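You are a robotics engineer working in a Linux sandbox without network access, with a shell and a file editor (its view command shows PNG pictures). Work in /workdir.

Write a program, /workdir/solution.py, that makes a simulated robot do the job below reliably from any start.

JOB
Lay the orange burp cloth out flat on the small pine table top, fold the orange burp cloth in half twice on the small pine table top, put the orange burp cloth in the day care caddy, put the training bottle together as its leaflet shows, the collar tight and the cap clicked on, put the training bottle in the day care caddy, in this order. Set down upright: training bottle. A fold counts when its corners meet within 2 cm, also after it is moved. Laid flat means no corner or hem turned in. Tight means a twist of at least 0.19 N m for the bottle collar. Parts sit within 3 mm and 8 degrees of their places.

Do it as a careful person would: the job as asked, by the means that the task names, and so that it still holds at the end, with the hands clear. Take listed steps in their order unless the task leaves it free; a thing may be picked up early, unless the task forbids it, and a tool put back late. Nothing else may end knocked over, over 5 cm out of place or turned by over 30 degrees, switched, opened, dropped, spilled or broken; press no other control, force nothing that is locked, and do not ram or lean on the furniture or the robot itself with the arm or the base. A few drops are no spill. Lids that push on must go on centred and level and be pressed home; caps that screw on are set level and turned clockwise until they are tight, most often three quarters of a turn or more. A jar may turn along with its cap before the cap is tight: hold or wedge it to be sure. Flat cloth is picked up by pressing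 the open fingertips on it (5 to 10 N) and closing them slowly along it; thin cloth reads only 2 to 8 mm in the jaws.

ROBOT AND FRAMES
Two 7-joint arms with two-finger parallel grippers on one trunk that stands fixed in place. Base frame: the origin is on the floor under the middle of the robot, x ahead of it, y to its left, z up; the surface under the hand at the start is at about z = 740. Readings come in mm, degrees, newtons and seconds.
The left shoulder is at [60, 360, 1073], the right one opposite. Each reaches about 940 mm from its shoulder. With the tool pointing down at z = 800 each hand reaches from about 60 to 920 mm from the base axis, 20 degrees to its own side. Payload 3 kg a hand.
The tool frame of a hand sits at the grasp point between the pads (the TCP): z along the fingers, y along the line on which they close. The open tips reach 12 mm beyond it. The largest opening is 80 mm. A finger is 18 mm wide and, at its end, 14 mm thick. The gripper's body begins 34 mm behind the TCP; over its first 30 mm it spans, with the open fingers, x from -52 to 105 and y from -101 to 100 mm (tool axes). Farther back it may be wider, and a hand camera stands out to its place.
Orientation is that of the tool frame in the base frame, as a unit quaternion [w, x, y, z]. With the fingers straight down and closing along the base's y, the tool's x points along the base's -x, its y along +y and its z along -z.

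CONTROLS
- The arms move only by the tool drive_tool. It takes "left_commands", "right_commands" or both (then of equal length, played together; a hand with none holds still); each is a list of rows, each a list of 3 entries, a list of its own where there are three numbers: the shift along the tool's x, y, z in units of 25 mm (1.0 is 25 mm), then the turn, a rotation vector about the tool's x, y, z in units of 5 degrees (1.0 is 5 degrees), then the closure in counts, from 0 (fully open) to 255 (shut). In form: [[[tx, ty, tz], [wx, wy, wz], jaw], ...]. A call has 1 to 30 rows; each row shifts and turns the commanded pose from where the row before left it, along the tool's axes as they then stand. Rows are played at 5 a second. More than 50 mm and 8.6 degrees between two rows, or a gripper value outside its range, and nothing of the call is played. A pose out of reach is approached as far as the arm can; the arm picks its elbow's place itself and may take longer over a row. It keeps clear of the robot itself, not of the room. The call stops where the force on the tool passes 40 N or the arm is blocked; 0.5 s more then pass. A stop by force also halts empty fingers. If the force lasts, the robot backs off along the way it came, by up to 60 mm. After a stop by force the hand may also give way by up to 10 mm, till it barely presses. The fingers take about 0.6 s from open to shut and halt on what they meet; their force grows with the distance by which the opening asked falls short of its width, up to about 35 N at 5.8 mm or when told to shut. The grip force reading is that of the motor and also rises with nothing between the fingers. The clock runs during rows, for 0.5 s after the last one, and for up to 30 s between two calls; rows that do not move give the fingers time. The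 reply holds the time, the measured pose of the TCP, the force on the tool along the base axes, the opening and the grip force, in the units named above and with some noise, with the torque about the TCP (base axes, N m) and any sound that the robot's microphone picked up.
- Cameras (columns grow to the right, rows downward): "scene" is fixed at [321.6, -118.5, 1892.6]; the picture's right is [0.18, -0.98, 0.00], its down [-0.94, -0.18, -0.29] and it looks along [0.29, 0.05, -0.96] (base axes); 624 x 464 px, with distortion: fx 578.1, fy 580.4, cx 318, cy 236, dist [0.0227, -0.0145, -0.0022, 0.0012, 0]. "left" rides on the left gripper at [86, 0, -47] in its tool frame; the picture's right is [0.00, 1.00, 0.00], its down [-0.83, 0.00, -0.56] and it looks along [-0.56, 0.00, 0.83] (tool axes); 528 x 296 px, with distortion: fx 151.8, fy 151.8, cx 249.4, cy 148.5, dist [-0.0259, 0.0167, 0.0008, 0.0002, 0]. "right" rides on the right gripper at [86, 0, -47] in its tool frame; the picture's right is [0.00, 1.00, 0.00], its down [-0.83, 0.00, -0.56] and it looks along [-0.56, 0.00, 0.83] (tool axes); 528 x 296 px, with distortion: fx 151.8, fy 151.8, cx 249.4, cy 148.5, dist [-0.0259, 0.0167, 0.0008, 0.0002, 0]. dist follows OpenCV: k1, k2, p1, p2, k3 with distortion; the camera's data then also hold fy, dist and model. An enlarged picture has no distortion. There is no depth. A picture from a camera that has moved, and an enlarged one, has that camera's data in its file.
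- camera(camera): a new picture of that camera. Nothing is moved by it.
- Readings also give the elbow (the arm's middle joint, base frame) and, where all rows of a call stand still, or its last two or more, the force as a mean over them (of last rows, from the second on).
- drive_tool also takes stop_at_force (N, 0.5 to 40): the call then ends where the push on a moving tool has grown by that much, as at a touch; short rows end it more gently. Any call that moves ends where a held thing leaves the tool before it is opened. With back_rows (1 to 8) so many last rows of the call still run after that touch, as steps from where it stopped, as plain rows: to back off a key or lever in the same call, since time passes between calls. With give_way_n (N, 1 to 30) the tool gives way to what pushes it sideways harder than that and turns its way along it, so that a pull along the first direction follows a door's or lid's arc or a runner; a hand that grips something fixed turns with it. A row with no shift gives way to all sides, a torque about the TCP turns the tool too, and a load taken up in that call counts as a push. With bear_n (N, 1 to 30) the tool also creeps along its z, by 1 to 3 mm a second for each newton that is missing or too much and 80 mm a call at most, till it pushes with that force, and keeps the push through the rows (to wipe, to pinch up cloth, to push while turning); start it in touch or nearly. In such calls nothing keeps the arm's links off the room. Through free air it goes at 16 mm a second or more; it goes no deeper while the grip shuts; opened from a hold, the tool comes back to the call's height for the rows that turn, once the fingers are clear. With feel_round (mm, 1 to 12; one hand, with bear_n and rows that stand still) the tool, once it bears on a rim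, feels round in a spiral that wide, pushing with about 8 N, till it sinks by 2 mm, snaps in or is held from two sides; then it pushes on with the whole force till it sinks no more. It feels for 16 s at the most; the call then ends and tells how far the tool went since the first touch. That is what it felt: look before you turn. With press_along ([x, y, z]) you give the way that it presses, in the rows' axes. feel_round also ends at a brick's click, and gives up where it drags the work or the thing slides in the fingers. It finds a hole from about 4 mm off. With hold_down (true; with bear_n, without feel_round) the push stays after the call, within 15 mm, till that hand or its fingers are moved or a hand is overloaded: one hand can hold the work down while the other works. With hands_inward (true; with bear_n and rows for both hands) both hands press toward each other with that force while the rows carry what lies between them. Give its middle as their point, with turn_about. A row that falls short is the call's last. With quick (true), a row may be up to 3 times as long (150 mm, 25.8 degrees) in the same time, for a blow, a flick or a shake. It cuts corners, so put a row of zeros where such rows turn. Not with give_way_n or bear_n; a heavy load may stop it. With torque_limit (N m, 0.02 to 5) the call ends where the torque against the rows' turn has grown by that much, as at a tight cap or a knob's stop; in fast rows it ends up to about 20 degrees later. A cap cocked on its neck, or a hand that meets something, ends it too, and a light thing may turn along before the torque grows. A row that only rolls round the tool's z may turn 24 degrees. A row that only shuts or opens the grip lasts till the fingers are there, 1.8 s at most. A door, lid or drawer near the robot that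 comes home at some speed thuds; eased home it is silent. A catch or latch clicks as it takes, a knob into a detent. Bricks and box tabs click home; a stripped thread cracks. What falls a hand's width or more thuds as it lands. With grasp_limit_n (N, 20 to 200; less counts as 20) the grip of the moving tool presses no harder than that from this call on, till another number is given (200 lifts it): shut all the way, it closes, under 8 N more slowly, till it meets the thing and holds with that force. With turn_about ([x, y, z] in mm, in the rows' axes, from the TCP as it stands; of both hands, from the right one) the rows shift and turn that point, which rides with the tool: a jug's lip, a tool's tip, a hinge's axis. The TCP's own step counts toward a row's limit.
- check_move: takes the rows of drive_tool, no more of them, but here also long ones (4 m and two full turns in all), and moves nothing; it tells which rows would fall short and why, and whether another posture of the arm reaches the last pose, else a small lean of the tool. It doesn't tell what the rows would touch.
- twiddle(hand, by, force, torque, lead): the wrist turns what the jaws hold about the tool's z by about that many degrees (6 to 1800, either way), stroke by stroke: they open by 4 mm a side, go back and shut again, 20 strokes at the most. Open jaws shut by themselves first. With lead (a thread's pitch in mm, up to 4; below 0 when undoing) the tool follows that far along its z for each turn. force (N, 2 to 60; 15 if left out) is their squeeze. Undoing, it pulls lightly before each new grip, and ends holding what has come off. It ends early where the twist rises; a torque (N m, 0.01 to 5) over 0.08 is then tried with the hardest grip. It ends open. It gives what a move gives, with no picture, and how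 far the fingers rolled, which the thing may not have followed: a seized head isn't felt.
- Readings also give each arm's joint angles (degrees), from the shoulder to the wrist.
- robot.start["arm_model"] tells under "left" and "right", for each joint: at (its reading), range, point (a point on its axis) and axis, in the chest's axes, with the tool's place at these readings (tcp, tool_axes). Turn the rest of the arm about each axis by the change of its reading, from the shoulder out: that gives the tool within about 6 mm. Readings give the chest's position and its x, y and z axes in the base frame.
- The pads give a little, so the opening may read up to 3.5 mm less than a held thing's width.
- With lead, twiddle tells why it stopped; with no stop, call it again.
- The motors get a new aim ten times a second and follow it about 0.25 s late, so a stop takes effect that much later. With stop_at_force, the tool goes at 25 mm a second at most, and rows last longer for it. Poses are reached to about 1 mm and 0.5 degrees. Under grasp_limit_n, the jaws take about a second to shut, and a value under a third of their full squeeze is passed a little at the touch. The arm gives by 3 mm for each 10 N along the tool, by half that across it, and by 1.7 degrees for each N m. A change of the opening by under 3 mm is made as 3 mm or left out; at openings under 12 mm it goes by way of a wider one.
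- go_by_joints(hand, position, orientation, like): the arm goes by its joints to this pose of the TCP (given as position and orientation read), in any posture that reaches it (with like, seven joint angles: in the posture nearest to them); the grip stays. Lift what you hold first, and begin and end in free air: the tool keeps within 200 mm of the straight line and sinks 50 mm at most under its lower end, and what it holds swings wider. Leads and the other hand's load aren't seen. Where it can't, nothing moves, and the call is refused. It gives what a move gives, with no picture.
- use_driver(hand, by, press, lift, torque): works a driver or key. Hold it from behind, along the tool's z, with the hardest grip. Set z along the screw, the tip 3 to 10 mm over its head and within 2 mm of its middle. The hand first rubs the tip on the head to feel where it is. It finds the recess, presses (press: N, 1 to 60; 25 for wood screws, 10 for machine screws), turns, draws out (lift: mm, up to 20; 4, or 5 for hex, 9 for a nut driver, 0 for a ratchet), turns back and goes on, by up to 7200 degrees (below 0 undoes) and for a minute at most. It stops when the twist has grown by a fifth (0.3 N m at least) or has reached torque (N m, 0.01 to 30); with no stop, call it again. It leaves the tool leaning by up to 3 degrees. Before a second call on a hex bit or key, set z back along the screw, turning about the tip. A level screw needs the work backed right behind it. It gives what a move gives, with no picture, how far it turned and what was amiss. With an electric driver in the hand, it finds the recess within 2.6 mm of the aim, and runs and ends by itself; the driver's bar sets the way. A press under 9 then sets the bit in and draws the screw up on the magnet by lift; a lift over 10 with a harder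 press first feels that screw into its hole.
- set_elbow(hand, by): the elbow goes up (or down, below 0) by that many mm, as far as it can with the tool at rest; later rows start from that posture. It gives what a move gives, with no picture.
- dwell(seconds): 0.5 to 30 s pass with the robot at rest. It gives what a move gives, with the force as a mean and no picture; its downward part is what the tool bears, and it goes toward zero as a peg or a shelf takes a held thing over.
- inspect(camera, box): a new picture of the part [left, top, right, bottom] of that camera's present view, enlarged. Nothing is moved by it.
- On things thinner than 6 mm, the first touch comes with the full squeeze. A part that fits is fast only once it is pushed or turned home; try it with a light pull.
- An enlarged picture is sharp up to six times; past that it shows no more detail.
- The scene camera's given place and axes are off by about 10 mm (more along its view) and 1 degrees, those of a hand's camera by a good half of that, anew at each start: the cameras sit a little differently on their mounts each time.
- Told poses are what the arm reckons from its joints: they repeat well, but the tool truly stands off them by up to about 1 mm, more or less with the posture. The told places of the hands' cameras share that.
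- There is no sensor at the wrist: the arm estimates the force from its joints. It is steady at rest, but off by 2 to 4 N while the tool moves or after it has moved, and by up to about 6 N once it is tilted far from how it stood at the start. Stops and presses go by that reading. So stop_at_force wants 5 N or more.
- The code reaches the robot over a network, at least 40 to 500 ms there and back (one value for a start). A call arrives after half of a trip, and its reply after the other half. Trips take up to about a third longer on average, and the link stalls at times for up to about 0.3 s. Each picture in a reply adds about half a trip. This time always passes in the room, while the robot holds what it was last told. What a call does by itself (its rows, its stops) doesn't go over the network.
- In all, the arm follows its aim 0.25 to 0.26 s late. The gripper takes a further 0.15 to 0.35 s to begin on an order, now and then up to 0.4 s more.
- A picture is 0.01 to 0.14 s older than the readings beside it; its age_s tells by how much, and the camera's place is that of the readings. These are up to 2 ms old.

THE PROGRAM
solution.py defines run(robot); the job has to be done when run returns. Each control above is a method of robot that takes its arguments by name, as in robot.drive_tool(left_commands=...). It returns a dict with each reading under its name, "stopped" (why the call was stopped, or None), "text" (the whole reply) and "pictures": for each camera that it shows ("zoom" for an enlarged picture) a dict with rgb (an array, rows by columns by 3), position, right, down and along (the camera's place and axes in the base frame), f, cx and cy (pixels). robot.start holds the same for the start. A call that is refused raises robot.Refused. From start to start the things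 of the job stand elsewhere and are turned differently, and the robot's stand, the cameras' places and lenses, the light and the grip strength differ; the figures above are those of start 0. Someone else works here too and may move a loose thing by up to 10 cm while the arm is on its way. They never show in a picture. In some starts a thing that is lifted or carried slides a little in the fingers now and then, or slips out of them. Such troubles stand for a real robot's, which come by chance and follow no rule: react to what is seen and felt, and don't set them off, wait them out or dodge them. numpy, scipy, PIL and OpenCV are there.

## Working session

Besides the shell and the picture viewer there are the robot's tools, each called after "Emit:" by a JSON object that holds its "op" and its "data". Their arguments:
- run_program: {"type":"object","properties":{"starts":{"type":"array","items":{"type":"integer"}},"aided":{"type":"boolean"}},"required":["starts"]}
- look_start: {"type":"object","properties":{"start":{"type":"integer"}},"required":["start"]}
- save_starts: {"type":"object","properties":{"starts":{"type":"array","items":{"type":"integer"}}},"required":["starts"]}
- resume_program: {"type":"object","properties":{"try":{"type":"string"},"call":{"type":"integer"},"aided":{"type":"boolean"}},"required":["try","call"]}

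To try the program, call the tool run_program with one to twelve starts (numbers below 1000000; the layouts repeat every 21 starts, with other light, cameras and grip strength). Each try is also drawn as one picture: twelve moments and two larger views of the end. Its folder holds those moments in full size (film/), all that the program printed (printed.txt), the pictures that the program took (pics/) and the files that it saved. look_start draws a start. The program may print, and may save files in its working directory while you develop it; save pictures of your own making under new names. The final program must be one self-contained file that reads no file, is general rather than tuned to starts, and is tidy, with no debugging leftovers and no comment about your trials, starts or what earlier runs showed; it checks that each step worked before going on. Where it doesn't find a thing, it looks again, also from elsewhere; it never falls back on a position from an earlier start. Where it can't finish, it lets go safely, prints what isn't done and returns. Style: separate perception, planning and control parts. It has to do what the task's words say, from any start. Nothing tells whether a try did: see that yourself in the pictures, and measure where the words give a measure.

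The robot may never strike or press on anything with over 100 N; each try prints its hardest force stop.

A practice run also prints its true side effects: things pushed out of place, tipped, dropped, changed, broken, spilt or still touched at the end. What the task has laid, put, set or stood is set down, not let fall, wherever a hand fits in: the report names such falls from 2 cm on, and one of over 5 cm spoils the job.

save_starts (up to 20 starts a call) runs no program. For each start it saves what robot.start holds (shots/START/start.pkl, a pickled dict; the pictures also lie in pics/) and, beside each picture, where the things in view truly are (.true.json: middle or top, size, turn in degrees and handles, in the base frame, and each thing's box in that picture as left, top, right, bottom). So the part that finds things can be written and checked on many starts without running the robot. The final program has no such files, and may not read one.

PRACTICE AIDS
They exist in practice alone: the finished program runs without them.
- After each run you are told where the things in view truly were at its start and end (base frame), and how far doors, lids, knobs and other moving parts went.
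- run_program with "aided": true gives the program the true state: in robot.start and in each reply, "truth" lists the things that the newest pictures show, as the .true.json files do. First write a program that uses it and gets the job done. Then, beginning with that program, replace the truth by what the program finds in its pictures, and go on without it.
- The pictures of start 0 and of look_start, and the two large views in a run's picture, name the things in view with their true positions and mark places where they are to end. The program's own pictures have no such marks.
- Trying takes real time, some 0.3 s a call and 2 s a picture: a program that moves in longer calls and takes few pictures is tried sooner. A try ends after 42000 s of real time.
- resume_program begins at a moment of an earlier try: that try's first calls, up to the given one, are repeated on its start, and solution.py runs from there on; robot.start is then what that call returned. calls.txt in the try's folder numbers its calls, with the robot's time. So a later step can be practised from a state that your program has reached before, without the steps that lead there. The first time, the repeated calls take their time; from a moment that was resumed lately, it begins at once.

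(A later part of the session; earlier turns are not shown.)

```bash
cd /workdir; cat src/70_cloth.py
```

```text
# ======================================================================================
# The job: the cloth
# ======================================================================================

STRIP_SIZE = CLOTH_SIZE * [0.5, 1.0]
FOLDED_SIZE = CLOTH_SIZE / 2
STRIP_OVERHANG, STACK_OVERHANG = 14.0, 19.5


class ClothWork:
    """Spreads the cloth, folds it twice and lays it into the caddy."""

    def __init__(self, station):
        self.station, self.arms, self.eyes, self.scene = station, station.arms, station.eyes, station.scene
        self.cloth = None

    # ---------------------------------------------------------------- looking at it and sliding it

    def look(self, expected=None, yaw=0.0, distance=340.0):
        """Measures the cloth from above: close up where it is expected, else from high over the table."""
        table, places = self.scene.table, self.scene.places
        self.station.rest(LEFT)
        if expected is not None:
            half = (expected.high - expected.low) / 2 + 45
            view = self.station.look_down(RIGHT, expected.centre, distance, yaw, 22.0, expected.centre, half)
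            self.cloth = find_cloth(view, expected.centre, half, places)
            if self.cloth is not None:
                return self.cloth
        x, y = max(self.scene.front + 230, 500.0), table.centre[1]
        for lookout in ((x, y), (x - 100, y), (x + 80, y), (x, y - 150), (x, y + 150)):
            view = self.station.look_down(RIGHT, lookout, 440.0, 0.0, 20.0)
            rough = find_cloth(view, table.centre, TABLE_SIZE / 2 + [80, 0], places)
            if rough is not None:
                centre, half = rough.box.centre, (rough.box.high - rough.box.low) / 2 + 25
                self.cloth = find_cloth(self.eyes.look(RIGHT, centre, half), centre, half, places) or rough
                return self.cloth
        raise Trouble("the cloth was not found")

    def press(self, starts, opening):
        """Sets the fingertips on the cloth, unless a last look shows that it has moved; returns whether it did."""
        for hand in (RIGHT, LEFT):
            if hand in starts:
                self.station.travel(hand, pose(starts[hand], HOVER_Z, starts[hand][3], starts[hand][4:]), opening)
            else:
                self.station.rest(hand)
        if any(cloth_has_moved(self.eyes.look(hand), self.cloth, start[:2]) for hand, start in starts.items()):
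            return False
        self.arms.move_together({hand: shifted(start, dz=36) for hand, start in starts.items()}, step=25.0)
        self.arms.try_move({hand: [shifted(start, dz=12)] for hand, start in starts.items()}, step=8.0)
        for hand in starts:
            self.station.touch_down(hand, ON_CLOTH_Z - 15)
        return True

    def slide(self, ways, opening, step):
        """Presses on the cloth at the first pose of each way and slides it through the others; returns whether it did."""
        if not self.press({hand: way[0] for hand, way in ways.items()}, opening):
            return False
        self.arms.hold(ways, 2, bear_n=5)
        for leg in list(zip(*ways.values()))[1:]:
            goals = {hand: [pose(p, self.arms.pose(hand)[2], p[3], p[4:])] for hand, p in zip(ways, leg)}
            self.arms.try_move(goals, step=step, turn=4.0, bear_n=5)
        self.station.lift(ways, HOVER_Z - ON_CLOTH_Z)
        return True

    # ---------------------------------------------------------------- spreading it

    def lies_flat(self, least_area):
        corners = self.cloth.corners
        sides = np.linalg.norm(np.roll(corners, -1, axis=0) - corners, axis=1)
        diagonals = np.linalg.norm(corners[:2] - corners[2:], axis=1)
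        return (self.cloth.area > least_area * CLOTH_SIZE.prod() and np.abs(sides - np.tile(CLOTH_SIZE, 2)).max() < 8
                and diagonals.min() > np.linalg.norm(CLOTH_SIZE) - 10)

    def lay_flat(self):
        """Pulls opposite corners apart, one diagonal at a time, till the cloth lies flat where it is to be folded."""
        flat = plan_flat_cloth(self.scene)
        self.look()
        for pulls in range(9):
            misses = np.linalg.norm(self.cloth.corners - flat.corners, axis=1)
            if self.lies_flat(0.96 if pulls < 3 else 0.94) and misses.max() < 25 and self.cloth.box.low[1] > flat.low[1] - 9:
                return
            self.slide(plan_spreading(self.scene, self.cloth, flat), 0.0, 6.0)
            self.look(flat, distance=380.0)
        raise Trouble("the cloth did not come to lie flat")

    # ---------------------------------------------------------------- folding it

    def pinch(self, hands, opening):
        """Closes the fingertips along the cloth that they press on; returns whether all hands hold some of it."""
        self.arms.hold(hands, 3, bear_n=11, grasp_limit_n=200)
        for _ in range(4):
            widths = [*np.arange(opening - 8, 1, -8.0), 0.0, 0.0, 0.0, 0.0]
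            self.arms.drive({hand: [((0, 0, 0), (0, 0, 0), width) for width in widths] for hand in hands}, bear_n=11)
            opening = max(self.arms.opening(hand) for hand in hands)
            if opening < 4:
                break
        return all(0.6 < self.arms.opening(hand) < 9 for hand in hands)

    def pinched_evenly(self, hand, slack):
        """Whether the two halves reach equally far from the pinch, with no pleat in either."""
        here, view = self.arms.pose(hand), self.eyes.look(hand)
        start = here[:2] + 14 * heading(here[3])
        near, far = (find_pale_hem(view, start, self.cloth.box.yaw + turn) for turn in (180.0, 0.0))
        return near + far > 229 - slack and abs(far - near - 6) < 8 + slack

    def fold_once(self):
        """Lifts the cloth by its middle line and lays the two hanging halves down on each other."""
        for slack in (0.0, 0.0, 1.5, 3.0, 4.5, 6.0):
            ways = plan_first_fold(self.scene, self.cloth)
            if self.press({hand: way[0] for hand, way in ways.items()}, 48.0):
                if self.pinch(ways, 48.0) and all(self.pinched_evenly(hand, slack) for hand in ways):
                    break
                self.arms.set_opening(ways, 64.0, rows=3, bear_n=5)
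                self.station.lift(ways, HOVER_Z - ON_CLOTH_Z)
            self.lay_flat()
        else:
            raise Trouble("the cloth could not be pinched up evenly")
        self.arms.try_move({hand: [shifted(way[0], dz=10)] for hand, way in ways.items()}, step=5.0)
        for leg in range(1, len(ways[RIGHT]) - 1):
            self.arms.try_move({hand: [way[leg]] for hand, way in ways.items()}, step=14.0)
        self.arms.set_opening(ways, 14.0)
        self.arms.try_move({hand: way[-1:] for hand, way in ways.items()}, step=6.0)
        self.station.lift(ways, 130.0)
        self.check_fold(self.look(Box(self.cloth.box.centre + [10, 0], STRIP_SIZE)), STRIP_SIZE)

    @staticmethod
    def check_fold(cloth, size):
        if np.abs(np.sort(cloth.box.size) - size).max() > 20 or cloth.area < 0.85 * size.prod():
            raise Trouble("the corners of the fold do not meet")

    def turn_to_edge(self, turn, wanted):
        """Turns the cloth by about that angle so that it lies lengthways, its hems as far as wanted over the edge."""
        half, caddy_side = self.cloth.box.size.max() / 2, self.scene.caddy.high[1]
        y = max(caddy_side + 135, -110.0)
        pivot = np.array([self.scene.front + max(half, 150.0), max(y, caddy_side + half + 30)])
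        for slack in np.arange(2.0, 6.1, 0.5):
            box = self.cloth.box
            turn = wrap(-box.yaw - (0.0 if box.size[0] > box.size[1] else 90.0), turn, 180.0)
            twist = turn + np.clip(0.7 * turn, -4, 4)
            goal = np.array([self.scene.front - wanted + box.size.max() / 2, y])
            if abs(turn) >= 20:
                way, step = [(pivot, 0.1 * twist), (pivot, twist), (goal, twist)], 8.0
            else:
                overhang = self.measure_overhang()
                if max(abs(turn), abs(overhang - wanted)) < slack and abs(box.centre[1] - y) < 20:
                    return overhang
                goal[0] = box.centre[0] + overhang - wanted
                way, step = [(goal, twist if abs(turn) > 2 else 0.0)], 3.0
            if self.slide({RIGHT: [pose(xy, ON_CLOTH_Z, yaw) for xy, yaw in [(box.centre, 0.0), *way]]}, 78.0, step):
                turn = 0.0
            self.look(Box(goal, np.sort(box.size)[::-1]), 90.0, 280.0)
        raise Trouble("the cloth could not be brought to the table's edge")

    def measure_overhang(self):
        """How far the hems stand out over the front edge, seen from straight above it."""
        box = self.cloth.box
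        edge = np.array([self.scene.front, box.centre[1]])
        view = self.station.look_down(RIGHT, np.maximum(edge, [270, -999]), 230.0, 90.0, 22.0, edge, np.array([60, 135]))
        self.scene.table.centre[0] += find_front_edge(view, self.scene.table, edge[1]) - self.scene.front
        return find_hem(view, np.array([self.scene.front + 60, edge[1]]), 180.0, 100.0) - 60

    def scoop(self, x, y):
        """Grips the hems over the edge at x from below and above; returns where the fingertips are, or None."""
        for roll in (25.0, 22.0, 19.0, 16.0):
            tips = plan_scoop(x, y, roll)
            way = [scooping(tip, roll, FULL_OPENING) for tip in tips]
            self.station.travel(RIGHT, way[0], FULL_OPENING)
            if self.arms.can_follow(RIGHT, [shifted(p, dx=-4) for p in way]):
                break
        else:
            raise Trouble("the table's front edge is out of reach")
        self.arms.move(RIGHT, way[1], step=20.0)
        if self.arms.try_move({RIGHT: way[2:]}, step=7.0, stop_at_force=12.0) is None:
            widths = list(np.linspace(FULL_OPENING, 0, 9)[1:])
            self.arms.follow({RIGHT: [scooping(tips[-1], roll, w) for w in [FULL_OPENING] * 2 + widths]},
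                             widths + [0.0, 0.0], grasp_limit_n=200)
            if 1.0 < self.arms.opening(RIGHT) < 9.0:
                return tips[-1]
            self.arms.set_opening([RIGHT], max(30.0, self.arms.opening(RIGHT)))
        here = self.arms.pose(RIGHT)
        self.arms.try_move({RIGHT: [shifted(here, dx=-6), shifted(here, dx=min(-6.0, way[0][0] - here[0]), dz=15),
                                    way[0]]}, step=10.0)
        return None

    def scoop_at_edge(self, turn, wanted, corner, aside):
        """Turns the hems to the edge and grips them that far left of a corner; returns the tips and the overhang."""
        for margin in (0.0, 2.0, 3.0):
            overhang = self.turn_to_edge(turn, wanted)
            held = self.scoop(self.scene.front - margin, self.cloth.corners[corner, 1] + aside)
            if held is not None:
                return held, overhang
            turn = 0.0
            self.look(self.cloth.box, 90.0, 280.0)
        raise Trouble("the cloth's hems could not be gripped")

    def fold_again(self):
        """Takes one end of the strip and rolls it over onto the other end."""
        held, overhang = self.scoop_at_edge(90.0, STRIP_OVERHANG, 0, 56.0)
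        far_corner = self.cloth.corners[1]
        goal = np.array([far_corner[0] - overhang - 11, far_corner[1] + 53, TABLE_Z + 16])
        self.arms.try_move({RIGHT: plan_second_fold(held, goal)}, step=16.0, turn=7.0)
        self.arms.set_opening([RIGHT], 50.0, rows=2)
        self.arms.try_move({RIGHT: [shifted(self.arms.pose(RIGHT), dx=48)]}, step=7.0)
        self.station.lift([RIGHT], 100.0)
        self.check_fold(self.look(Box(far_corner + [-93, 68], FOLDED_SIZE[::-1]), 90.0, 280.0), FOLDED_SIZE)

    def fold(self):
        self.fold_once()
        self.fold_again()

    # ---------------------------------------------------------------- packing it

    def pack(self):
        """Takes the folded cloth by all its hems, so that they stay together, and lays it into the caddy."""
        self.station.locate_caddy()
        held, overhang = self.scoop_at_edge(180.0, STACK_OVERHANG, 3, -52.0)
        up = [scooping(held + [ahead, 0, rise], roll)
              for ahead, rise, roll in ((10, 50, 10), (60, 120, 0), (130, 175, 0), (150, 250, 0))]
        self.arms.try_move({RIGHT: up}, step=16.0)
        way = plan_laying_in(self.scene.caddy, FOLDED_SIZE[1] - overhang - 7.5)
        self.arms.straighten_right_arm()
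        self.arms.move(RIGHT, way[0], step=25.0)
        self.arms.straighten_right_arm()
        self.arms.try_move({RIGHT: way[1:-1]}, step=12.0)
        self.arms.set_opening([RIGHT], 44.0)
        self.arms.try_move({RIGHT: way[-1:]}, step=7.0)
        self.station.lift([RIGHT], 150.0)
        self.check_fold(self.station.look_into_caddy(), FOLDED_SIZE)
```

```bash
cd /workdir; cat src/80_bottle.py src/90_run.py; cat dev/use.sh dev/t_edge.py dev/t_hem.py; ls dev
```

```text
# ======================================================================================
# The job: the bottle
# ======================================================================================

RELEASE_Z = {BAND: 782.5, RING: 817.5, VENT: 828.0, NIPPLE: 842.0, COLLAR: 830.0, CAP: 848.0}
TIGHT_Z = 855.7


class BottleWork:
    """Moves the bottle's parts with the left hand, puts them together, and packs the bottle with the right."""

    def __init__(self, station):
        self.station, self.arms, self.eyes, self.scene = station, station.arms, station.eyes, station.scene

    # ---------------------------------------------------------------- taking and leaving parts

    def handles_on(self, part):
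        return self.scene.handles if self.scene.ring_z(part) else None

    def hover_over(self, hand, part, pitches):
        """Brings the open hand over a part, looks again till the part is where it was thought; returns the grasp."""
        scene = self.scene
        for _ in range(5):
            place, handles = scene.places[part], scene.handles
            plan = plan_grasp(scene, hand, part, place, self.arms.pose(hand)[3], pitches, self.handles_on(part))
            if plan is None or plan[1] < 1:
                raise Trouble(f"the {part.name} cannot be reached")
            grasp = plan[0]
            self.station.travel(hand, shifted(grasp, dz=100), GRIPS[part].opening)
            if not self.station.sight(hand, part):
                self.station.locate_parts([part])
            elif np.linalg.norm(scene.places[part] - place) < 8 and abs(wrap(scene.handles - handles, 0, 180)) < 12:
                return pose(scene.places[part], grasp[2], grasp[3], grasp[4:])
        raise Trouble(f"the {part.name} could not be pinned down")

    def take(self, hand, part, pitches=PITCHES):
        """Picks a part off the table; returns the pose in which it was gripped."""
        grip = GRIPS[part]
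        for _ in range(3):
            grasp = self.hover_over(hand, part, pitches)
            above = max(TABLE_Z + part.height + TIP + 4 - grasp[2], 10.0)
            self.arms.move(hand, shifted(grasp, dz=above), step=25.0, tolerance=1.5)
            self.station.touch_down(hand, grasp[2], force=9.0, step=5.0)
            if self.arms.pose(hand)[2] < grasp[2] + 2.5:
                self.arms.set_opening([hand], 0.0, rows=3, grasp_limit_n=20)
                if abs(self.arms.opening(hand) - grip.width) < 4:
                    self.station.load[hand] = part
                    self.arms.move(hand, shifted(grasp, dz=14), step=7.0)
                    return grasp
            self.arms.set_opening([hand], grip.opening)
            self.station.lift([hand], 100)
        raise Trouble(f"the {part.name} could not be gripped")

    def offset_in_hand(self, view, part):
        """How far the held part seems to sit from its place between the fingers; raises Dropped if it is gone."""
        here, grip = self.arms.pose(LEFT), GRIPS[part]
        seen, score = find_upright([view], [(part, here[2] - grip.height)], here[:2] - 24, here[:2] + 25, WHOLE_PICTURE)
        if self.arms.opening(LEFT) < 0.6 * grip.width:
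            raise Dropped(f"the {part.name} slipped out of the hand")
        return np.linalg.norm(seen - here[:2]) if score > 0.1 else np.inf

    def set_down(self, part, place, pitch, handles):
        """Stands the held part on the table; handles is the bearing of the ring's handles less the hand's yaw."""
        plan = plan_grasp(self.scene, LEFT, part, place, self.arms.pose(LEFT)[3], [pitch])
        if plan is None:
            raise Trouble(f"there is no way to set the {part.name} down")
        self.station.travel(LEFT, shifted(plan[0], dz=16), step=25.0)
        self.station.touch_down(LEFT, plan[0][2] + 0.3, force=6.0, step=2.5)
        self.arms.set_opening([LEFT], GRIPS[part].opening)
        self.station.load[LEFT] = None
        self.scene.places[part] = place
        if part is RING:
            self.scene.handles = plan[0][3] + handles
        self.station.lift([LEFT], 100)

    def find_dropped(self, hand, part):
        self.station.load[hand] = None
        self.arms.set_opening([hand], FULL_OPENING)
        self.station.lift([hand], 60)
        self.station.locate_parts([part])

    def shift(self, part, choose_place):
        """Moves a part to the place that choose_place gives, and sees that it stands there."""
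        for _ in range(4):
            try:
                grasp = self.take(LEFT, part)
                self.set_down(part, choose_place(), grasp[4:] @ heading(grasp[3]), self.scene.handles - grasp[3])
                if self.station.sight(LEFT, part):
                    return
            except Dropped:
                pass
            self.find_dropped(LEFT, part)
        raise Trouble(f"the {part.name} could not be moved")

    def clear_cloth_zone(self):
        for part in sorted(PARTS, key=lambda p: -p.height):
            if cloth_zone_gap(self.scene, part, self.scene.places[part]) < 0:
                self.shift(part, lambda: plan_parking(self.scene, part))
        self.station.rest(LEFT)

    # ---------------------------------------------------------------- putting the bottle together

    def look_at_bottle(self):
        """Notes where the bottle stands under the hand; returns the view, or None if it is not there."""
        place = self.scene.places[BOTTLE]
        view = self.eyes.look(LEFT, place, 45.0, (TABLE_Z, self.arms.pose(LEFT)[2] + 10))
        return view if self.station.note_part([view], BOTTLE, place - 20, place + 21, 0.3) else None

    def bring_over_bottle(self, part, yaw):
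        """Carries the held part over the bottle; returns the pose there, or None if either of them has moved."""
        z = self.scene.stack_top + 22 + GRIPS[part].height
        for _ in range(3):
            place = self.scene.places[BOTTLE]
            self.station.travel(LEFT, pose(place, z, yaw), step=30.0)
            view = self.look_at_bottle()
            if view is None or self.offset_in_hand(view, part) > 2.5:
                return None
            if np.linalg.norm(self.scene.places[BOTTLE] - place) < 6:
                return pose(self.scene.places[BOTTLE], z, yaw)
        return None

    def lower_onto_bottle(self, part, over):
        """Lowers the held part to its seat; returns whether it got there."""
        z = RELEASE_Z[part] + GRIPS[part].height
        self.arms.move(LEFT, shifted(over, dz=-16), step=8.0, tolerance=1.0)
        self.station.touch_down(LEFT, z + 6, force=7.0, step=4.0)
        self.station.touch_down(LEFT, z, force=6.0, step=1.5)
        return self.arms.pose(LEFT)[2] < z + 2.5

    def look_from_above(self, yaw):
        """Looks at the bottle with the empty hand over it, and for it if it has been moved."""
        for _ in range(3):
            self.station.travel(LEFT, pose(self.scene.places[BOTTLE], self.scene.stack_top + 70, yaw))
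            view = self.look_at_bottle()
            if view is not None:
                return view
            self.station.locate_parts([BOTTLE])
        raise Trouble("the bottle was not found")

    def sits_right(self, part):
        """Whether a part that was let go sits on the bottle's axis at the height of its seat."""
        view = self.look_from_above(middle_yaw(LEFT, self.scene.places[BOTTLE]))
        axis = self.scene.places[BOTTLE]
        seen, score = find_upright([view], [(part, SEAT_Z[part])], axis - 12, axis + 13)
        return score > 0.2 and np.linalg.norm(seen - axis) < 3.0

    def fit(self, part):
        """Takes a part from the table and puts it on the bottle."""
        grip = GRIPS[part]
        for _ in range(5):
            try:
                upright = plan_grasp(self.scene, LEFT, part, self.scene.places[part], 0.0, [0], self.handles_on(part))
                if upright is None or upright[1] < 5:
                    self.shift(part, lambda: plan_parking(self.scene, part, keep_cloth_zone=False))
                grasp = self.take(LEFT, part, [0])
                handles = self.scene.handles - grasp[3]
                middle = middle_yaw(LEFT, self.scene.places[BOTTLE])
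                over = self.bring_over_bottle(part, middle + (150.0 if part is COLLAR else 0.0))
                if over is not None and self.lower_onto_bottle(part, over):
                    break
                self.station.lift([LEFT], max(10.0, self.scene.stack_top + 22 + grip.height - self.arms.pose(LEFT)[2]))
                self.set_down(part, self.scene.places[part], 0.0, handles)
            except Dropped:
                self.find_dropped(LEFT, part)
            self.look_from_above(middle_yaw(LEFT, self.scene.places[BOTTLE]))
        else:
            raise Trouble(f"the {part.name} could not be put on the bottle")
        del self.scene.places[part]
        self.station.load[LEFT] = None
        if part is COLLAR:
            self.arms.hold([LEFT], 3, bear_n=10)
            self.roll(300.0, 12.0, bear_n=10)
            self.arms.hold([LEFT], 2, bear_n=3)
        self.arms.set_opening([LEFT], grip.width + (7 if part is COLLAR else 16))
        self.scene.fitted += (part,)
        self.station.lift([LEFT], self.scene.stack_top + 30 - self.arms.pose(LEFT)[2])
        if part is COLLAR:
            self.screw_collar_tight()
        if part is CAP:
            self.press_cap_home()
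        if not self.sits_right(part):
            raise Trouble(f"the {part.name} does not sit right on the bottle")

    def roll(self, degrees, per_row, **options):
        """Turns the left hand clockwise, seen from above; returns why it stopped, or None."""
        rows = int(np.ceil(degrees / per_row))
        return self.arms.drive({LEFT: [((0, 0, 0), (0, 0, degrees / rows), 0.0)] * rows}, **options)

    def screw_collar_tight(self):
        """Twists the collar by its boss under a 30 N press till the bottle turns along, which takes about 0.35 N m."""
        yaw = middle_yaw(LEFT, self.scene.places[BOTTLE]) + 75.0
        self.look_from_above(yaw)
        for _ in range(8):
            place, handles = self.scene.places[BOTTLE], self.scene.handles
            self.arms.asked_opening[LEFT] = 50.0
            self.arms.move(LEFT, pose(place, 884.0, yaw), step=20.0, tolerance=1.5)
            self.station.touch_down(LEFT, TIGHT_Z + 7, force=7.0, step=5.0)
            self.arms.hold([LEFT], 3, bear_n=6)
            self.arms.set_opening([LEFT], 0.0, rows=2, grasp_limit_n=200)
            self.arms.hold([LEFT], 5, bear_n=30)
            stopped = self.roll(140.0, 5.0, bear_n=30, torque_limit=1.0)
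            pressed, z = self.arms.readings["left_force"][2] > 24 and not stopped, self.arms.pose(LEFT)[2]
            self.arms.hold([LEFT], 3, bear_n=4)
            self.arms.set_opening([LEFT], 54.0)
            self.station.lift([LEFT], 40.0)
            self.look_from_above(yaw)
            if pressed and wrap(handles - self.scene.handles, 70.0, 180.0) > 25:
                if z > TIGHT_Z + 2.6:
                    raise Trouble("the collar has jammed on its thread")
                return
        raise Trouble("the collar did not come tight")

    def press_cap_home(self):
        """Presses on the cap with the shut fingertips till it clicks."""
        home = SEAT_Z[CAP] + CAP.height + TIP
        here = self.arms.pose(LEFT)
        self.arms.set_opening([LEFT], 0.0)
        self.arms.move(LEFT, pose(here, home + 14, here[3]), step=8.0)
        for force in (8, 18, 30, 30):
            self.arms.hold([LEFT], 5, bear_n=force)
        clicked = self.arms.pose(LEFT)[2] < home + 2
        self.station.lift([LEFT], 50)
        if not clicked:
            raise Trouble("the cap did not click on")

    def assemble(self):
        self.station.rest(RIGHT)
        self.shift(BOTTLE, lambda: plan_bench(self.scene))
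        for part in PARTS[1:]:
            self.fit(part)
        self.scene.places[WHOLE] = self.scene.places.pop(BOTTLE)

    # ---------------------------------------------------------------- packing it

    def pack(self):
        """Lifts the finished bottle by the foot of its cap and stands it in the caddy."""
        station = self.station
        for _ in range(3):
            station.rest(LEFT)
            station.locate_caddy()
            release = plan_standing_in(self.scene.caddy, station.look_into_caddy())
            try:
                self.take(RIGHT, WHOLE, [release[4]])
                station.travel(RIGHT, shifted(release, dz=CADDY_RIM_Z + 20 - CADDY_FLOOR_Z), step=20.0)
                self.arms.move(RIGHT, shifted(release, dz=30), step=12.0)
                station.touch_down(RIGHT, release[2] + 8, force=6.0, step=5.0)
                station.touch_down(RIGHT, release[2] - 4, force=5.0, step=1.5)
                break
            except Dropped:
                self.find_dropped(RIGHT, WHOLE)
        else:
            raise Trouble("the bottle could not be carried to the caddy")
        self.arms.set_opening([RIGHT], GRIPS[WHOLE].opening)
        station.load[RIGHT] = None
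        station.lift([RIGHT], 110)
        self.scene.places[WHOLE] = release[:2]
        if not station.sight(RIGHT, WHOLE):
            raise Trouble("the bottle does not stand upright in the caddy")


# ======================================================================================
# The job
# ======================================================================================

STEPS = ("lay the cloth out flat", "fold the cloth in half twice", "put the cloth in the caddy",
         "put the bottle together", "put the bottle in the caddy")


def do_job(station, done):
    """Does the steps in their order and adds each one to done once it has been seen to have worked."""
    station.survey()
    cloth, bottle = ClothWork(station), BottleWork(station)
    bottle.clear_cloth_zone()
    for step, action in zip(STEPS, (cloth.lay_flat, cloth.fold, cloth.pack, bottle.assemble, bottle.pack)):
        action()
        done.append(step)
    station.rest(LEFT, RIGHT)


def run(robot):
    station, done = Station(robot), []
    try:
        do_job(station, done)
    except (Trouble, robot.Refused) as trouble:
        with suppress(robot.Refused):
            station.let_go()
        print(f"Stopped: {trouble}.")
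    left = [step for step in STEPS if step not in done]
    print("Not done: " + "; ".join(left) + "." if left else "The job is done.")
#!/bin/bash
# use.sh NAME: point solution.py at a dev module; use.sh final: build the self-contained file
if [ "$1" = final ]; then cat /workdir/src/*.py > /workdir/solution.py; else printf "import sys; sys.path.insert(0,'/workdir/dev')\nfrom $1 import run\n" > /workdir/solution.py; fi
import sys; sys.path.insert(0,'/workdir/dev')
from t_hem import *
def cases(run):
    out=[]; L=open('/workdir/runs/'+run+'/steps.log').read().split('\n')
    for l in L:
        m=re.match(r'(\d+) find_hem \[ *(\S+) +(\S+) *\] (\S+) 100.00 -> (\S+)',l)
        if m: out.append((int(m[1]),np.array([float(m[2]),float(m[3])]),float(m[5])))
    return out
def panel(v,st,mask=None):
    g=K.Grid(st-[130,100],st+[10,100],0.5)
    rgb=np.nan_to_num(v.sample(v.rgb,g.xy,742,2.0)).astype(np.uint8)[::-1,::-1].copy()
    m=(np.nan_to_num(v.sample(v.cloth,g.xy,742,2.0))>.5).astype(np.uint8)[::-1,::-1].copy()
    r=np.nan_to_num(v.sample(v.redness,g.xy,742,2.0))[::-1,::-1]
    o=rgb.copy(); cv2.drawContours(o,cv2.findContours(m,cv2.RETR_LIST,cv2.CHAIN_APPROX_NONE)[0],-1,(0,0,255),1)
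    return np.vstack([o,np.dstack([np.clip(r*800+60,0,255).astype(np.uint8)]*3)])
if __name__=='__main__':
    cols=[]
    for a in sys.argv[1:]:
        run,k=a.split(':'); n,st,old=cases(run)[int(k)]; v,P,_=load(run)(n,'right'); print(a,n,st,old,v.wood); cols.append(panel(v,st))
    Image.fromarray(np.hstack(cols)).save('/workdir/view/a.jpg',quality=92)
"""t_hem.py RUN call...: top view of pinch pictures with the cloth mask"""
import sys,glob,os,json,pickle,re; sys.path.insert(0,'/workdir/dev')
from devlib import *
from PIL import Image
import cv2
K=build()
def load(run):
    d='/workdir/runs/'+run; calls=[l.split() for l in open(d+'/calls.log') if not l.startswith('#')]
    ns=[int(c[0]) for c in calls if c[2] in('camera','inspect')]
    files=sorted(f for f in glob.glob(d+'/pics/*.png') if not os.path.basename(f).startswith('000'))
    M=dict(zip(ns,files)); cal=pickle.load(open(d+'/state_cleared.pk','rb'))['cal']; mv=[]
    f=open(d+'/moves.pk','rb')
    try:
        while 1: mv.append(pickle.load(f))
    except EOFError: pass
    def view(n,hand=None):
        p=json.load(open(M[n][:-4]+'.json')); p['rgb']=np.array(Image.open(M[n]).convert('RGB'))
        hand=hand or ('left' if "'left'" in ' '.join([c for c in calls if int(c[0])==n][0]) else 'right')
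        r=[m[3] for m in mv if m[0]<n and hand+'_position' in m[3]][-1]
        p['pose']=K.pose_from_reading(hand,r[hand+'_position'],r[hand+'_orientation'])
        return K.View(p,*cal[hand][:2]),p['pose'],cal[hand][0]
    return view
if __name__=='__main__':
    rows=[]
    for a in sys.argv[1:]:
        run,n=a.split(':'); v,P,mount=load(run)(int(n)); print(a,P,mount)
        g=K.Grid(P[:2]-[140,50],P[:2]+[140,50],0.35)
        rgb=np.nan_to_num(v.sample(v.rgb,g.xy,742,2.0)).astype(np.uint8).transpose(1,0,2)[::-1].copy()
        m=(np.nan_to_num(v.sample(v.cloth,g.xy,742,2.0))>.5).astype(np.uint8).T[::-1].copy()
        o=rgb.copy(); cv2.drawContours(o,cv2.findContours(m,cv2.RETR_LIST,cv2.CHAIN_APPROX_NONE)[0],-1,(0,0,255),1)
        for x in range(-130,131,10): cv2.line(o,(int((x+140)/.35),0),(int((x+140)/.35),12 if x%50 else 25),(0,0,0),1)
        rows.append(np.hstack([rgb,o]))
    w=min(r.shape[1] for r in rows); Image.fromarray(np.vstack([r[:,:w] for r in rows])).save('/workdir/view/a.jpg',quality=92)
__pycache__
asm.py
bench.py
bl.sh
cl.sh
clothonly.py
clothx.py
collect.py
devlib.py
e1.py
e2.py
e3.py
e4.py
e5.py
ed.py
edge.py
elbow.py
emu.py
f1rel.py
f1stat.py
f2.py
folds.sh
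last.sh
layouts.py
lib0.py
mont.py
pic_at.py
plot.py
q.py
queue.json
quiet.txt
results.txt
sheet.py
show.sh
sp.sh
st.sh
t_arm.py
t_cal.py
t_col.py
t_edge.py
t_hem.py
t_hem2.py
t_hem3.py
t_pad.py
t_plan.py
t_prof.py
t_prof2.py
t_scene.py
t_top.py
t_true.py
t_w.py
use.sh
wall.py
whole.py
wrap.py
```

```bash
cd /workdir; cat dev/whole.py dev/wrap.py dev/edge.py dev/ed.py dev/st.sh dev/folds.sh dev/sp.sh; ls runs | tail -30; ls runs/115_start226
```

```text
from wrap import *
import wrap
def keeping(cls,name,tag):
    fn=getattr(cls,name)
    def w(s,*a,**k):
        r=fn(s,*a,**k); keep(s.station,tag if not a else a[0].name.split()[-1]); return r
    setattr(cls,name,w)
def hooks():
    for c,n,t in((BottleWork,'clear_cloth_zone','cleared'),(ClothWork,'lay_flat','flat'),(ClothWork,'fold_once','fold1'),(ClothWork,'fold_again','fold2'),(ClothWork,'pack','packed'),(BottleWork,'fit',''),(BottleWork,'assemble','assembled')): keeping(c,n,t)
def run(robot):
    R=setup(robot); hooks(); K.run(R)
"""dev wrapper: logging, truth checks, step selection"""
from devlib import *
import cv2,traceback
K=build(); globals().update({k:v for k,v in K.__dict__.items() if not k.startswith('__')})
NM=dict(zip(PARTS,['training bottle','name band','handle ring','air vent','bottle nipple','bottle collar','travel cap']))
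R=None
def fmt(a):
    if isinstance(a,np.ndarray): return np.array2string(a,precision=1,suppress_small=True).replace('\n','')
    if isinstance(a,(float,np.floating)): return '%.2f'%a
    if isinstance(a,(tuple,list)): return '('+' '.join(map(fmt,a))+')'
    if isinstance(a,Part): return a.name
    if isinstance(a,Box): return 'Box%s%s%.1f'%(fmt(a.centre),fmt(a.size),a.yaw)
    if isinstance(a,Cloth): return '%.3f %s %s'%(a.area/CLOTH_SIZE.prod(),fmt(a.box),str(a.corners.round().astype(int).tolist()).replace(' ',''))
    if isinstance(a,(str,int,bool,np.bool_)) or a is None: return str(a)
    return '.'
def log(*a):
    t=' '.join(x for x in map(fmt,a) if x not in('.','(.)','(. .)')); print('#',t,file=R.f,flush=True); print(R.n,t,file=open('steps.log','a'))
def trace(owner,name,after=None,enter=False):
    fn=getattr(owner,name)
    def w(*a,**k):
        if enter: log('>',name,*a)
        try: r=fn(*a,**k)
        except Trouble as e: log('!',name,*a,str(e)); raise
        log(name,*a,'->',r,*([after(r,*a,**k)] if after else [])); return r
    setattr(owner,name,w)
def true_part(p):
    t=R.truth.get(NM[p]); return t and (np.array(t['centre'][:2]),t['foot_top_z'][0],t['tilt'])
def part_err(r,views,m,*_,**k):
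    t=true_part(m[0][0]); return t and ('err',r[0]-t[0],'tz',t[1],'tilt',t[2])
def cloth_truth(*a):
    t=R.truth.get('orange burp cloth')
    if not t: return ''
    C=np.array(t['own_corners']); d=lambda i,j:int(round(np.linalg.norm(C[i]-C[j])))
    return 'TRUE %s top %d %s gaps %s'%(str(C.round().astype(int).tolist()).replace(' ',''),t['top_z'],t['lies_open'],[d(0,1),d(3,2)]+[max(d(i,j) for i in range(4) for j in range(i))])
def setup(robot):
    global R
    R=Proxy(robot)
    trace(K,'find_upright',part_err); trace(K,'find_handles',lambda *a:(R.truth.get('handle ring',{}).get('yaw'),R.truth.get('bottle collar',{}).get('foot_top_z')))
    trace(Arms,'can_follow')
    for n in('find_table','find_caddy','find_leaflet','plan_parking','plan_bench','find_hem','find_pale_hem'): trace(K,n)
    trace(K,'find_cloth',cloth_truth); trace(K,'find_front_edge',lambda *a:('true',R.truth['small pine table top']['top'][0]-360.))
    for c in (BottleWork,getattr(K,'ClothWork',None)):
        for n in list(vars(c)) if c else []:
            if not n.startswith('_') and callable(getattr(c,n)) and n not in('look_at_bottle','handles_on','look','check_fold','lies_flat','slide','measure_overhang','scoop_at_edge','fold'): trace(c,n)
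    trace(Station,'let_go',enter=True)
    return R
def keep(st,tag):
    pickle.dump(dict(cal=st.eyes.calibration,scene=st.scene.__dict__|{'places':{p.name:v for p,v in st.scene.places.items()},'fitted':[p.name for p in st.scene.fitted],**{k:getattr(st.scene,k).__dict__ for k in('table','caddy','leaflet')}},asked=st.arms.asked_opening,n=R.n),open(f'state_{tag}.pk','wb')); log('KEEP',tag,R.n)
def restore(st,f):
    d=pickle.load(open(f,'rb')); s=d['scene']; st.eyes.calibration=d['cal']; st.arms.asked_opening=d['asked']
    s.pop('stack_top',0); st.scene=Scene(**{**s,'fitted':tuple(p for p in PARTS if p.name in s.get('fitted',())),'places':{p:s['places'][p.name] for p in (*PARTS,WHOLE) if p.name in s['places']},**{k:Box(**s[k]) for k in('table','caddy','leaflet')}})
def pop():
    q=json.load(open('/workdir/dev/queue.json')); json.dump(q[1:],open('/workdir/dev/queue.json','w')); return q[0]
def res(*a):
    print(os.path.basename(os.getcwd())[:3],*[fmt(x) if not isinstance(x,(dict,)) else x for x in a],file=open('/workdir/dev/results.txt','a'))
def resume(robot,run,tag):
    st=Station(setup(robot)); restore(st,f'/workdir/runs/{run}/state_{tag}.pk'); st.arms.readings.update(R.dwell(seconds=0.5)); return st
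SC=[]
def snap(P=None,hf=200):
    """zoomed scene picture about P; returns the true corners"""
    if not SC: SC.append(R.camera(camera='scene')['pictures']['scene'])
    s=SC[0]; P=np.array(R.truth['orange burp cloth']['centre'] if P is None else P,float)-s['position']; d=P@s['along']
    u,v=s['cx']+s['f']*(P@s['right'])/d,s['cy']+s['f']*(P@s['down'])/d; h=s['f']*hf/d
    R.inspect(camera='scene',box=[int(max(0,u-h*1.34)),int(max(0,v-h)),int(min(624,u+h*1.34)),int(min(464,v+h))])
    return np.array(R.truth['orange burp cloth']['own_corners'])
def ints(a): return str(np.round(a).astype(int).tolist()).replace(' ','')
import re,glob,json,sys,numpy as np
for d in sorted(glob.glob('/workdir/runs/*')):
    if d.split('/')[-1]<sys.argv[1]: continue
    try: L=open(d+'/steps.log').read().split('\n')
    except: continue
    o=[]; yaw=None
    for l in L:
        m=re.search(r'\](-?[\d.]+) \S+ TRUE (\S+) top',l)
        if m: yaw=float(m[1]); C=np.array(json.loads(m[2]))
        if 'find_hem' in l and ' 100.00' in l: o.append('%+.1f°/%.0f'%(yaw,float(l.split()[-1])-60))
        if ' scoop ' in l: o.append('=>'+('miss' if 'None' in l else 'ok')+' |')
    if o: print(d.split('/')[-1].ljust(13),*o)
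import re
def sub(f,a,b):
    f='/workdir/src/'+f if not f.startswith('/') else f
    s=open(f).read(); assert s.count(a)==1,(f,a[:60],s.count(a)); open(f,'w').write(s.replace(a,b))
def fn(f,name,new):
    """replace a whole def (method or function) by new text"""
    f='/workdir/src/'+f; L=open(f).read().split('\n')
    idx=[i for i,l in enumerate(L) if re.match(r'\s*def %s\('%name,l)]; assert len(idx)==1,(f,name,idx)
    i=idx[0]; ind=len(L[i])-len(L[i].lstrip()); j=i+1
    while j<len(L) and (not L[j].strip() or len(L[j])-len(L[j].lstrip())>ind): j+=1
    while not L[j-1].strip(): j-=1
    if not new.strip():
        while j<len(L)-1 and not L[j].strip(): j+=1
        L[i:j]=[]
    else: L[i:j]=new.strip('\n').split('\n')
    open(f,'w').write('\n'.join(L))
#!/bin/bash
# st.sh run from-pattern [exclude-regex]
for d in /workdir/runs/$1*; do echo "== $(basename $d)"; sed -n "/${2:-KEEP cleared}/,\$p" $d/steps.log | grep -Ev "press |KEEP|${3:-zzzz}" | sed -E 's/find_cloth \[[^]]*\] (\[[^]]*\]|450.00) (750.00 )?-> /C /' | cut -c1-${W:-200}; done
#!/bin/bash
# fold statistics: true corners after fold 1, fold 2 and packing
for d in /workdir/runs/$1*; do python3 - $d <<'P'
import sys,re,json,numpy as np
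L=open(sys.argv[1]+'/steps.log').read().split('\n'); out=[]; last=None; hems=[]; pulls=0; edge=0
for l in L:
    m=re.search(r'TRUE (\S+) top',l)
    if m: last=np.array(json.loads(m.group(1)))[:,:2]; area=l.split('-> ')[1].split()[0]
    if 'find_pale_hem' in l: hems.append(float(l.split()[-1]))
    if 'press 0' in l: pulls+=1
    if 'press 78' in l: edge+=1
    if 'KEEP flat' in l: out.append(f'pulls {pulls} area {area}')
    if 'KEEP fold1' in l: out.append('hem%s f1 R%+d L%+d'%([int(b-a) for a,b in zip(hems[::2],hems[1::2])],last[1,0]-last[0,0],last[2,0]-last[3,0]))
    g=lambda:int(max(np.linalg.norm(last[i]-last[j]) for i in range(4) for j in range(i)))
    if 'KEEP fold2' in l: out.append('slides %d f2 %s g%d'%(edge,str((last[1:]-last[0]).tolist()).replace(' ',''),g())); edge=0
    if 'KEEP packed' in l: out.append('slides %d packed g%d'%(edge,g()))
print(sys.argv[1].split('/')[-1],*out)
P
done
#!/bin/bash
for d in /workdir/runs/$1*; do basename $d;  sed -n '/KEEP cleared/,/ pinch /p' $d/steps.log | grep -E "find_cloth|!" | tail -n +2 | sed -E 's/find_cloth .*-> ([0-9.]+) .*TRUE/C \1/; s/,74[0-9]\]/]/g; s/ gaps.*//' | cut -c1-150; done
109_start217
109_start218
110_start214
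110_start216
110_start218
110_start228
111_start214
111_start216
111_start218
111_start228
112_start228
113_start217
113_start218
113_start219
113_start221
113_start223
113_start227
114_start221
114_start234
114_start242
115_start222
115_start224
115_start225
115_start226
115_start229
115_start233
115_start238
115_start239
115_start242
115_start251
calls.log
calls.txt
film
film.png
moves.pk
pics
printed.txt
solution.py
state_cleared.pk
state_flat.pk
state_fold1.pk
steps.log
```

```bash
cd /workdir; python dev/edge.py 113; dev/st.sh 115_start226 "KEEP fold1" | head -40; cat dev/devlib.py
```

```text
113_start217  -9.3°/8 -5.6°/18 -3.1°/7 -3.3°/11 -2.2°/9
113_start218  -2.0°/6 -1.3°/11 -1.0°/14 =>ok |
113_start223  -3.0°/12 -2.4°/9 -2.4°/12 =>ok | -4.0°/28 -2.6°/24 -2.2°/19 =>ok |
113_start227  -1.1°/15 =>ok | -2.3°/21 =>ok |
115_start222  +2.5°/11 +1.3°/7 +0.9°/13 =>ok | -3.6°/22 -1.8°/23 -2.2°/21 =>ok |
115_start224  -0.7°/10 -1.7°/10 -2.0°/12 =>ok | +0.0°/17 +0.8°/18 =>ok |
115_start226  -0.3°/29 +0.3°/23 +1.1°/32 +0.9°/7 +0.7°/21 +0.9°/14 =>miss | +1.0°/14 =>miss | +1.0°/13 =>miss |
115_start229  +1.6°/8 +1.2°/11 +1.2°/12 =>ok | -4.1°/23 +0.0°/22 =>ok |
115_start233  +0.6°/8 +0.5°/9 +0.6°/10 +1.0°/16 =>ok | +0.0°/27 +0.0°/22 =>ok |
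115_start238  +2.7°/35 +1.9°/23 +2.4°/22 +1.0°/22 +1.3°/19 +1.5°/7 +1.2°/26 +2.0°/16 =>miss | +1.9°/18 +1.7°/13 =>miss | +1.5°/14 =>miss |
115_start239  +2.6°/7 +0.2°/15 =>ok | +2.4°/23 -0.7°/19 =>ok |
115_start242  +0.8°/3 -0.6°/12 =>ok | +1.7°/21 =>ok |
115_start251  -2.8°/10 -1.3°/18 -0.7°/21 -0.5°/8 -0.6°/2 -0.9°/22 -0.8°/14 =>miss | -0.6°/26 -0.7°/11 -0.7°/20 -0.8°/15 =>miss | -0.4°/18 -0.2°/11 -0.2°/13 =>miss |
== 115_start226
286 C 0.502 Box[ 526.3 -103.5][381.8 151. ]-0.3 [[341,-169],[717,-163],[710,-31],[336,-29]] TRUE [[716,-167,742],[718,-164,741],[340,-165,741],[338,-169,741]] top 756 0.52 gaps [4, 4, 380]
290 find_front_edge Box[710.8 -81.7][720. 935.]0.0 -103.54 -> 350.34 (true 350.00)
290 find_hem [ 410.3 -103.5] 180.00 100.00 -> 89.40
305 C 0.500 Box[ 536.3 -109.5][382.4 150.2]0.3 [[355,-176],[728,-168],[721,-35],[347,-37]] TRUE [[727,-170,741],[730,-167,741],[354,-173,741],[352,-177,741]] top 755 0.51 gaps [4, 4, 378]
309 find_front_edge Box[710.3 -81.7][720. 935.]0.0 -109.49 -> 350.43 (true 350.00)
309 find_hem [ 410.4 -109.5] 180.00 100.00 -> 83.40
323 C 0.499 Box[ 542.1 -110. ][380.8 148.3]1.1 [[364,-179],[733,-167],[727,-34],[350,-42]] TRUE [[733,-171,742],[736,-168,741],[363,-176,741],[361,-181,741]] top 755 0.51 gaps [4, 5, 375]
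327 find_front_edge Box[710.4 -81.7][720. 935.]0.0 -110.01 -> 350.50 (true 350.00)
327 find_hem [ 410.5 -110. ] 180.00 100.00 -> 92.22
342 C 0.497 Box[ 559.5 -109.3][377.3 147.7]0.9 [[381,-178],[749,-166],[745,-34],[370,-41]] TRUE [[750,-170,742],[752,-168,741],[379,-176,741],[378,-180,741]] top 755 0.51 gaps [3, 4, 374]
346 find_front_edge Box[710.5 -81.7][720. 935.]0.0 -109.31 -> 350.20 (true 350.00)
346 find_hem [ 410.2 -109.3] 180.00 100.00 -> 66.53
361 C 0.498 Box[ 555.9 -109.3][377.7 147.3]0.7 [[376,-179],[745,-168],[741,-35],[366,-41]] TRUE [[746,-171,742],[749,-168,741],[375,-176,741],[374,-180,741]] top 755 0.51 gaps [4, 4, 375]
365 find_front_edge Box[710.2 -81.7][720. 935.]0.0 -109.33 -> 350.69 (true 350.00)
365 find_hem [ 410.7 -109.3] 180.00 100.00 -> 80.77
379 C 0.498 Box[ 558.9 -109.9][378.1 147.8]0.9 [[382,-180],[749,-167],[745,-35],[370,-42]] TRUE [[749,-171,742],[751,-168,741],[378,-176,741],[377,-181,741]] top 755 0.51 gaps [4, 5, 374]
383 find_front_edge Box[710.7 -81.7][720. 935.]0.0 -109.91 -> 350.27 (true 350.00)
383 find_hem [ 410.3 -109.9] 180.00 100.00 -> 74.50
383 turn_to_edge 90.00 14.00 -> 14.50
386 can_follow right ([ 338.4 -123.6  847.8   90.   -25.     0. ] [ 338.4 -123.6  767.8   90.   -25.     0. ] [ 342.4 -123.6  751.9   90.   -25.     0. ] [ 354.4 -123.6  743.9   90.   -25.     0. ] [ 
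391 scoop 350.27 -123.64 -> None
395 C 0.499 Box[ 558.8 -109.9][378.2 148.1]1.0 [[381,-180],[749,-167],[745,-34],[369,-43]] TRUE [[749,-171,742],[751,-168,741],[378,-176,741],[377,-181,741]] top 755 0.51 gaps [4, 5, 374]
399 find_front_edge Box[710.3 -81.7][720. 935.]0.0 -109.86 -> 350.34 (true 350.00)
399 find_hem [ 410.3 -109.9] 180.00 100.00 -> 74.06
399 turn_to_edge 0.00 14.00 -> 14.06
402 can_follow right ([ 336.5 -123.8  847.8   90.   -25.     0. ] [ 336.5 -123.8  767.8   90.   -25.     0. ] [ 340.5 -123.8  751.9   90.   -25.     0. ] [ 352.5 -123.8  743.9   90.   -25.     0. ] [ 
407 scoop 348.34 -123.83 -> None
411 C 0.499 Box[ 559.  -109.7][378.9 147.6]1.0 [[378,-179],[749,-167],[745,-35],[368,-42]] TRUE [[749,-171,742],[751,-168,741],[378,-176,741],[377,-181,741]] top 755 0.51 gaps [4, 5, 374]
415 find_front_edge Box[710.3 -81.7][720. 935.]0.0 -109.74 -> 350.33 (true 350.00)
415 find_hem [ 410.3 -109.7] 180.00 100.00 -> 73.34
415 turn_to_edge 0.00 14.00 -> 13.34
418 can_follow right ([ 335.5 -123.1  847.8   90.   -25.     0. ] [ 335.5 -123.1  767.8   90.   -25.     0. ] [ 339.5 -123.1  751.9   90.   -25.     0. ] [ 351.5 -123.1  743.9   90.   -25.     0. ] [ 
423 scoop 347.33 -123.05 -> None
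427 C 0.499 Box[ 559.3 -109.8][378.  148.1]1.0 [[379,-179],[749,-167],[742,-34],[369,-42]] TRUE [[749,-171,742],[751,-168,741],[378,-176,741],[377,-181,741]] top 755 0.51 gaps [4, 5, 374]
427 ! fold_again the cloth's hems could not be gripped
427 > let_go
436 let_go -> None
"""dev helpers: build the sources into a module, logging proxy"""
import glob,types,sys,pickle,os,builtins,time,json
import numpy as np
np.set_printoptions(precision=1,suppress=True,linewidth=220)
def source(): return ''.join(open(f).read() for f in sorted(glob.glob('/workdir/src/*.py')))
def build(src=None):
    src=src or source()
    m=types.ModuleType('core'); sys.modules['core']=m
    import linecache; linecache.cache['core.py']=(len(src),None,src.splitlines(True),'core.py')
    exec(compile(src,'core.py','exec'),m.__dict__); return m
class Proxy:
    def __init__(s,robot):
        s.r=robot; s.start=robot.start; s.Refused=robot.Refused; s.truth={}; s.n=0; s.last=robot.start; s.note(robot.start); s.f=open('calls.log','a'); s.g=open('moves.pk','ab')
    def note(s,r):
        for t in r.get('truth') or []: s.truth[t['name']]=t
    def __getattr__(s,name):
        fn=getattr(s.r,name)
        def call(**k):
            r=fn(**k); s.n+=1; s.note(r)
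            if name!='check_move': s.last=r
            if name in('drive_tool','go_by_joints'): pickle.dump((s.n,name,k,{a:b for a,b in r.items() if a not in('pictures','truth')}),s.g); s.g.flush()
            hs=[h for h in('left','right') if (h+'_commands' in k or k.get('hand')==h) and h+'_position' in r]
            extra=[l[:130] for l in r['text'].split('\n') if not l.startswith(('left_','right_','time','chest','stops so far'))] if name in('drive_tool','go_by_joints') else ''
            print(s.n,r.get('time'),name,{a:b for a,b in k.items() if not a.endswith(('commands','position','orientation','like'))} or '',*[f"{h[0]}[{len(k.get(h+'_commands',[]))}] {r[h+'_position']} F{r[h+'_force']} Tz{r[h+'_ft_torque'][2]} w{r[h+'_width']} g{r[h+'_grasp_force']} E{[int(v) for v in r[h+'_elbow']]}"+(" J%s"%[round(v) for v in r[h+'_joint angles']] if h=='right' else '') for h in hs],extra or '',file=s.f,flush=True)
            return r
        return call
```

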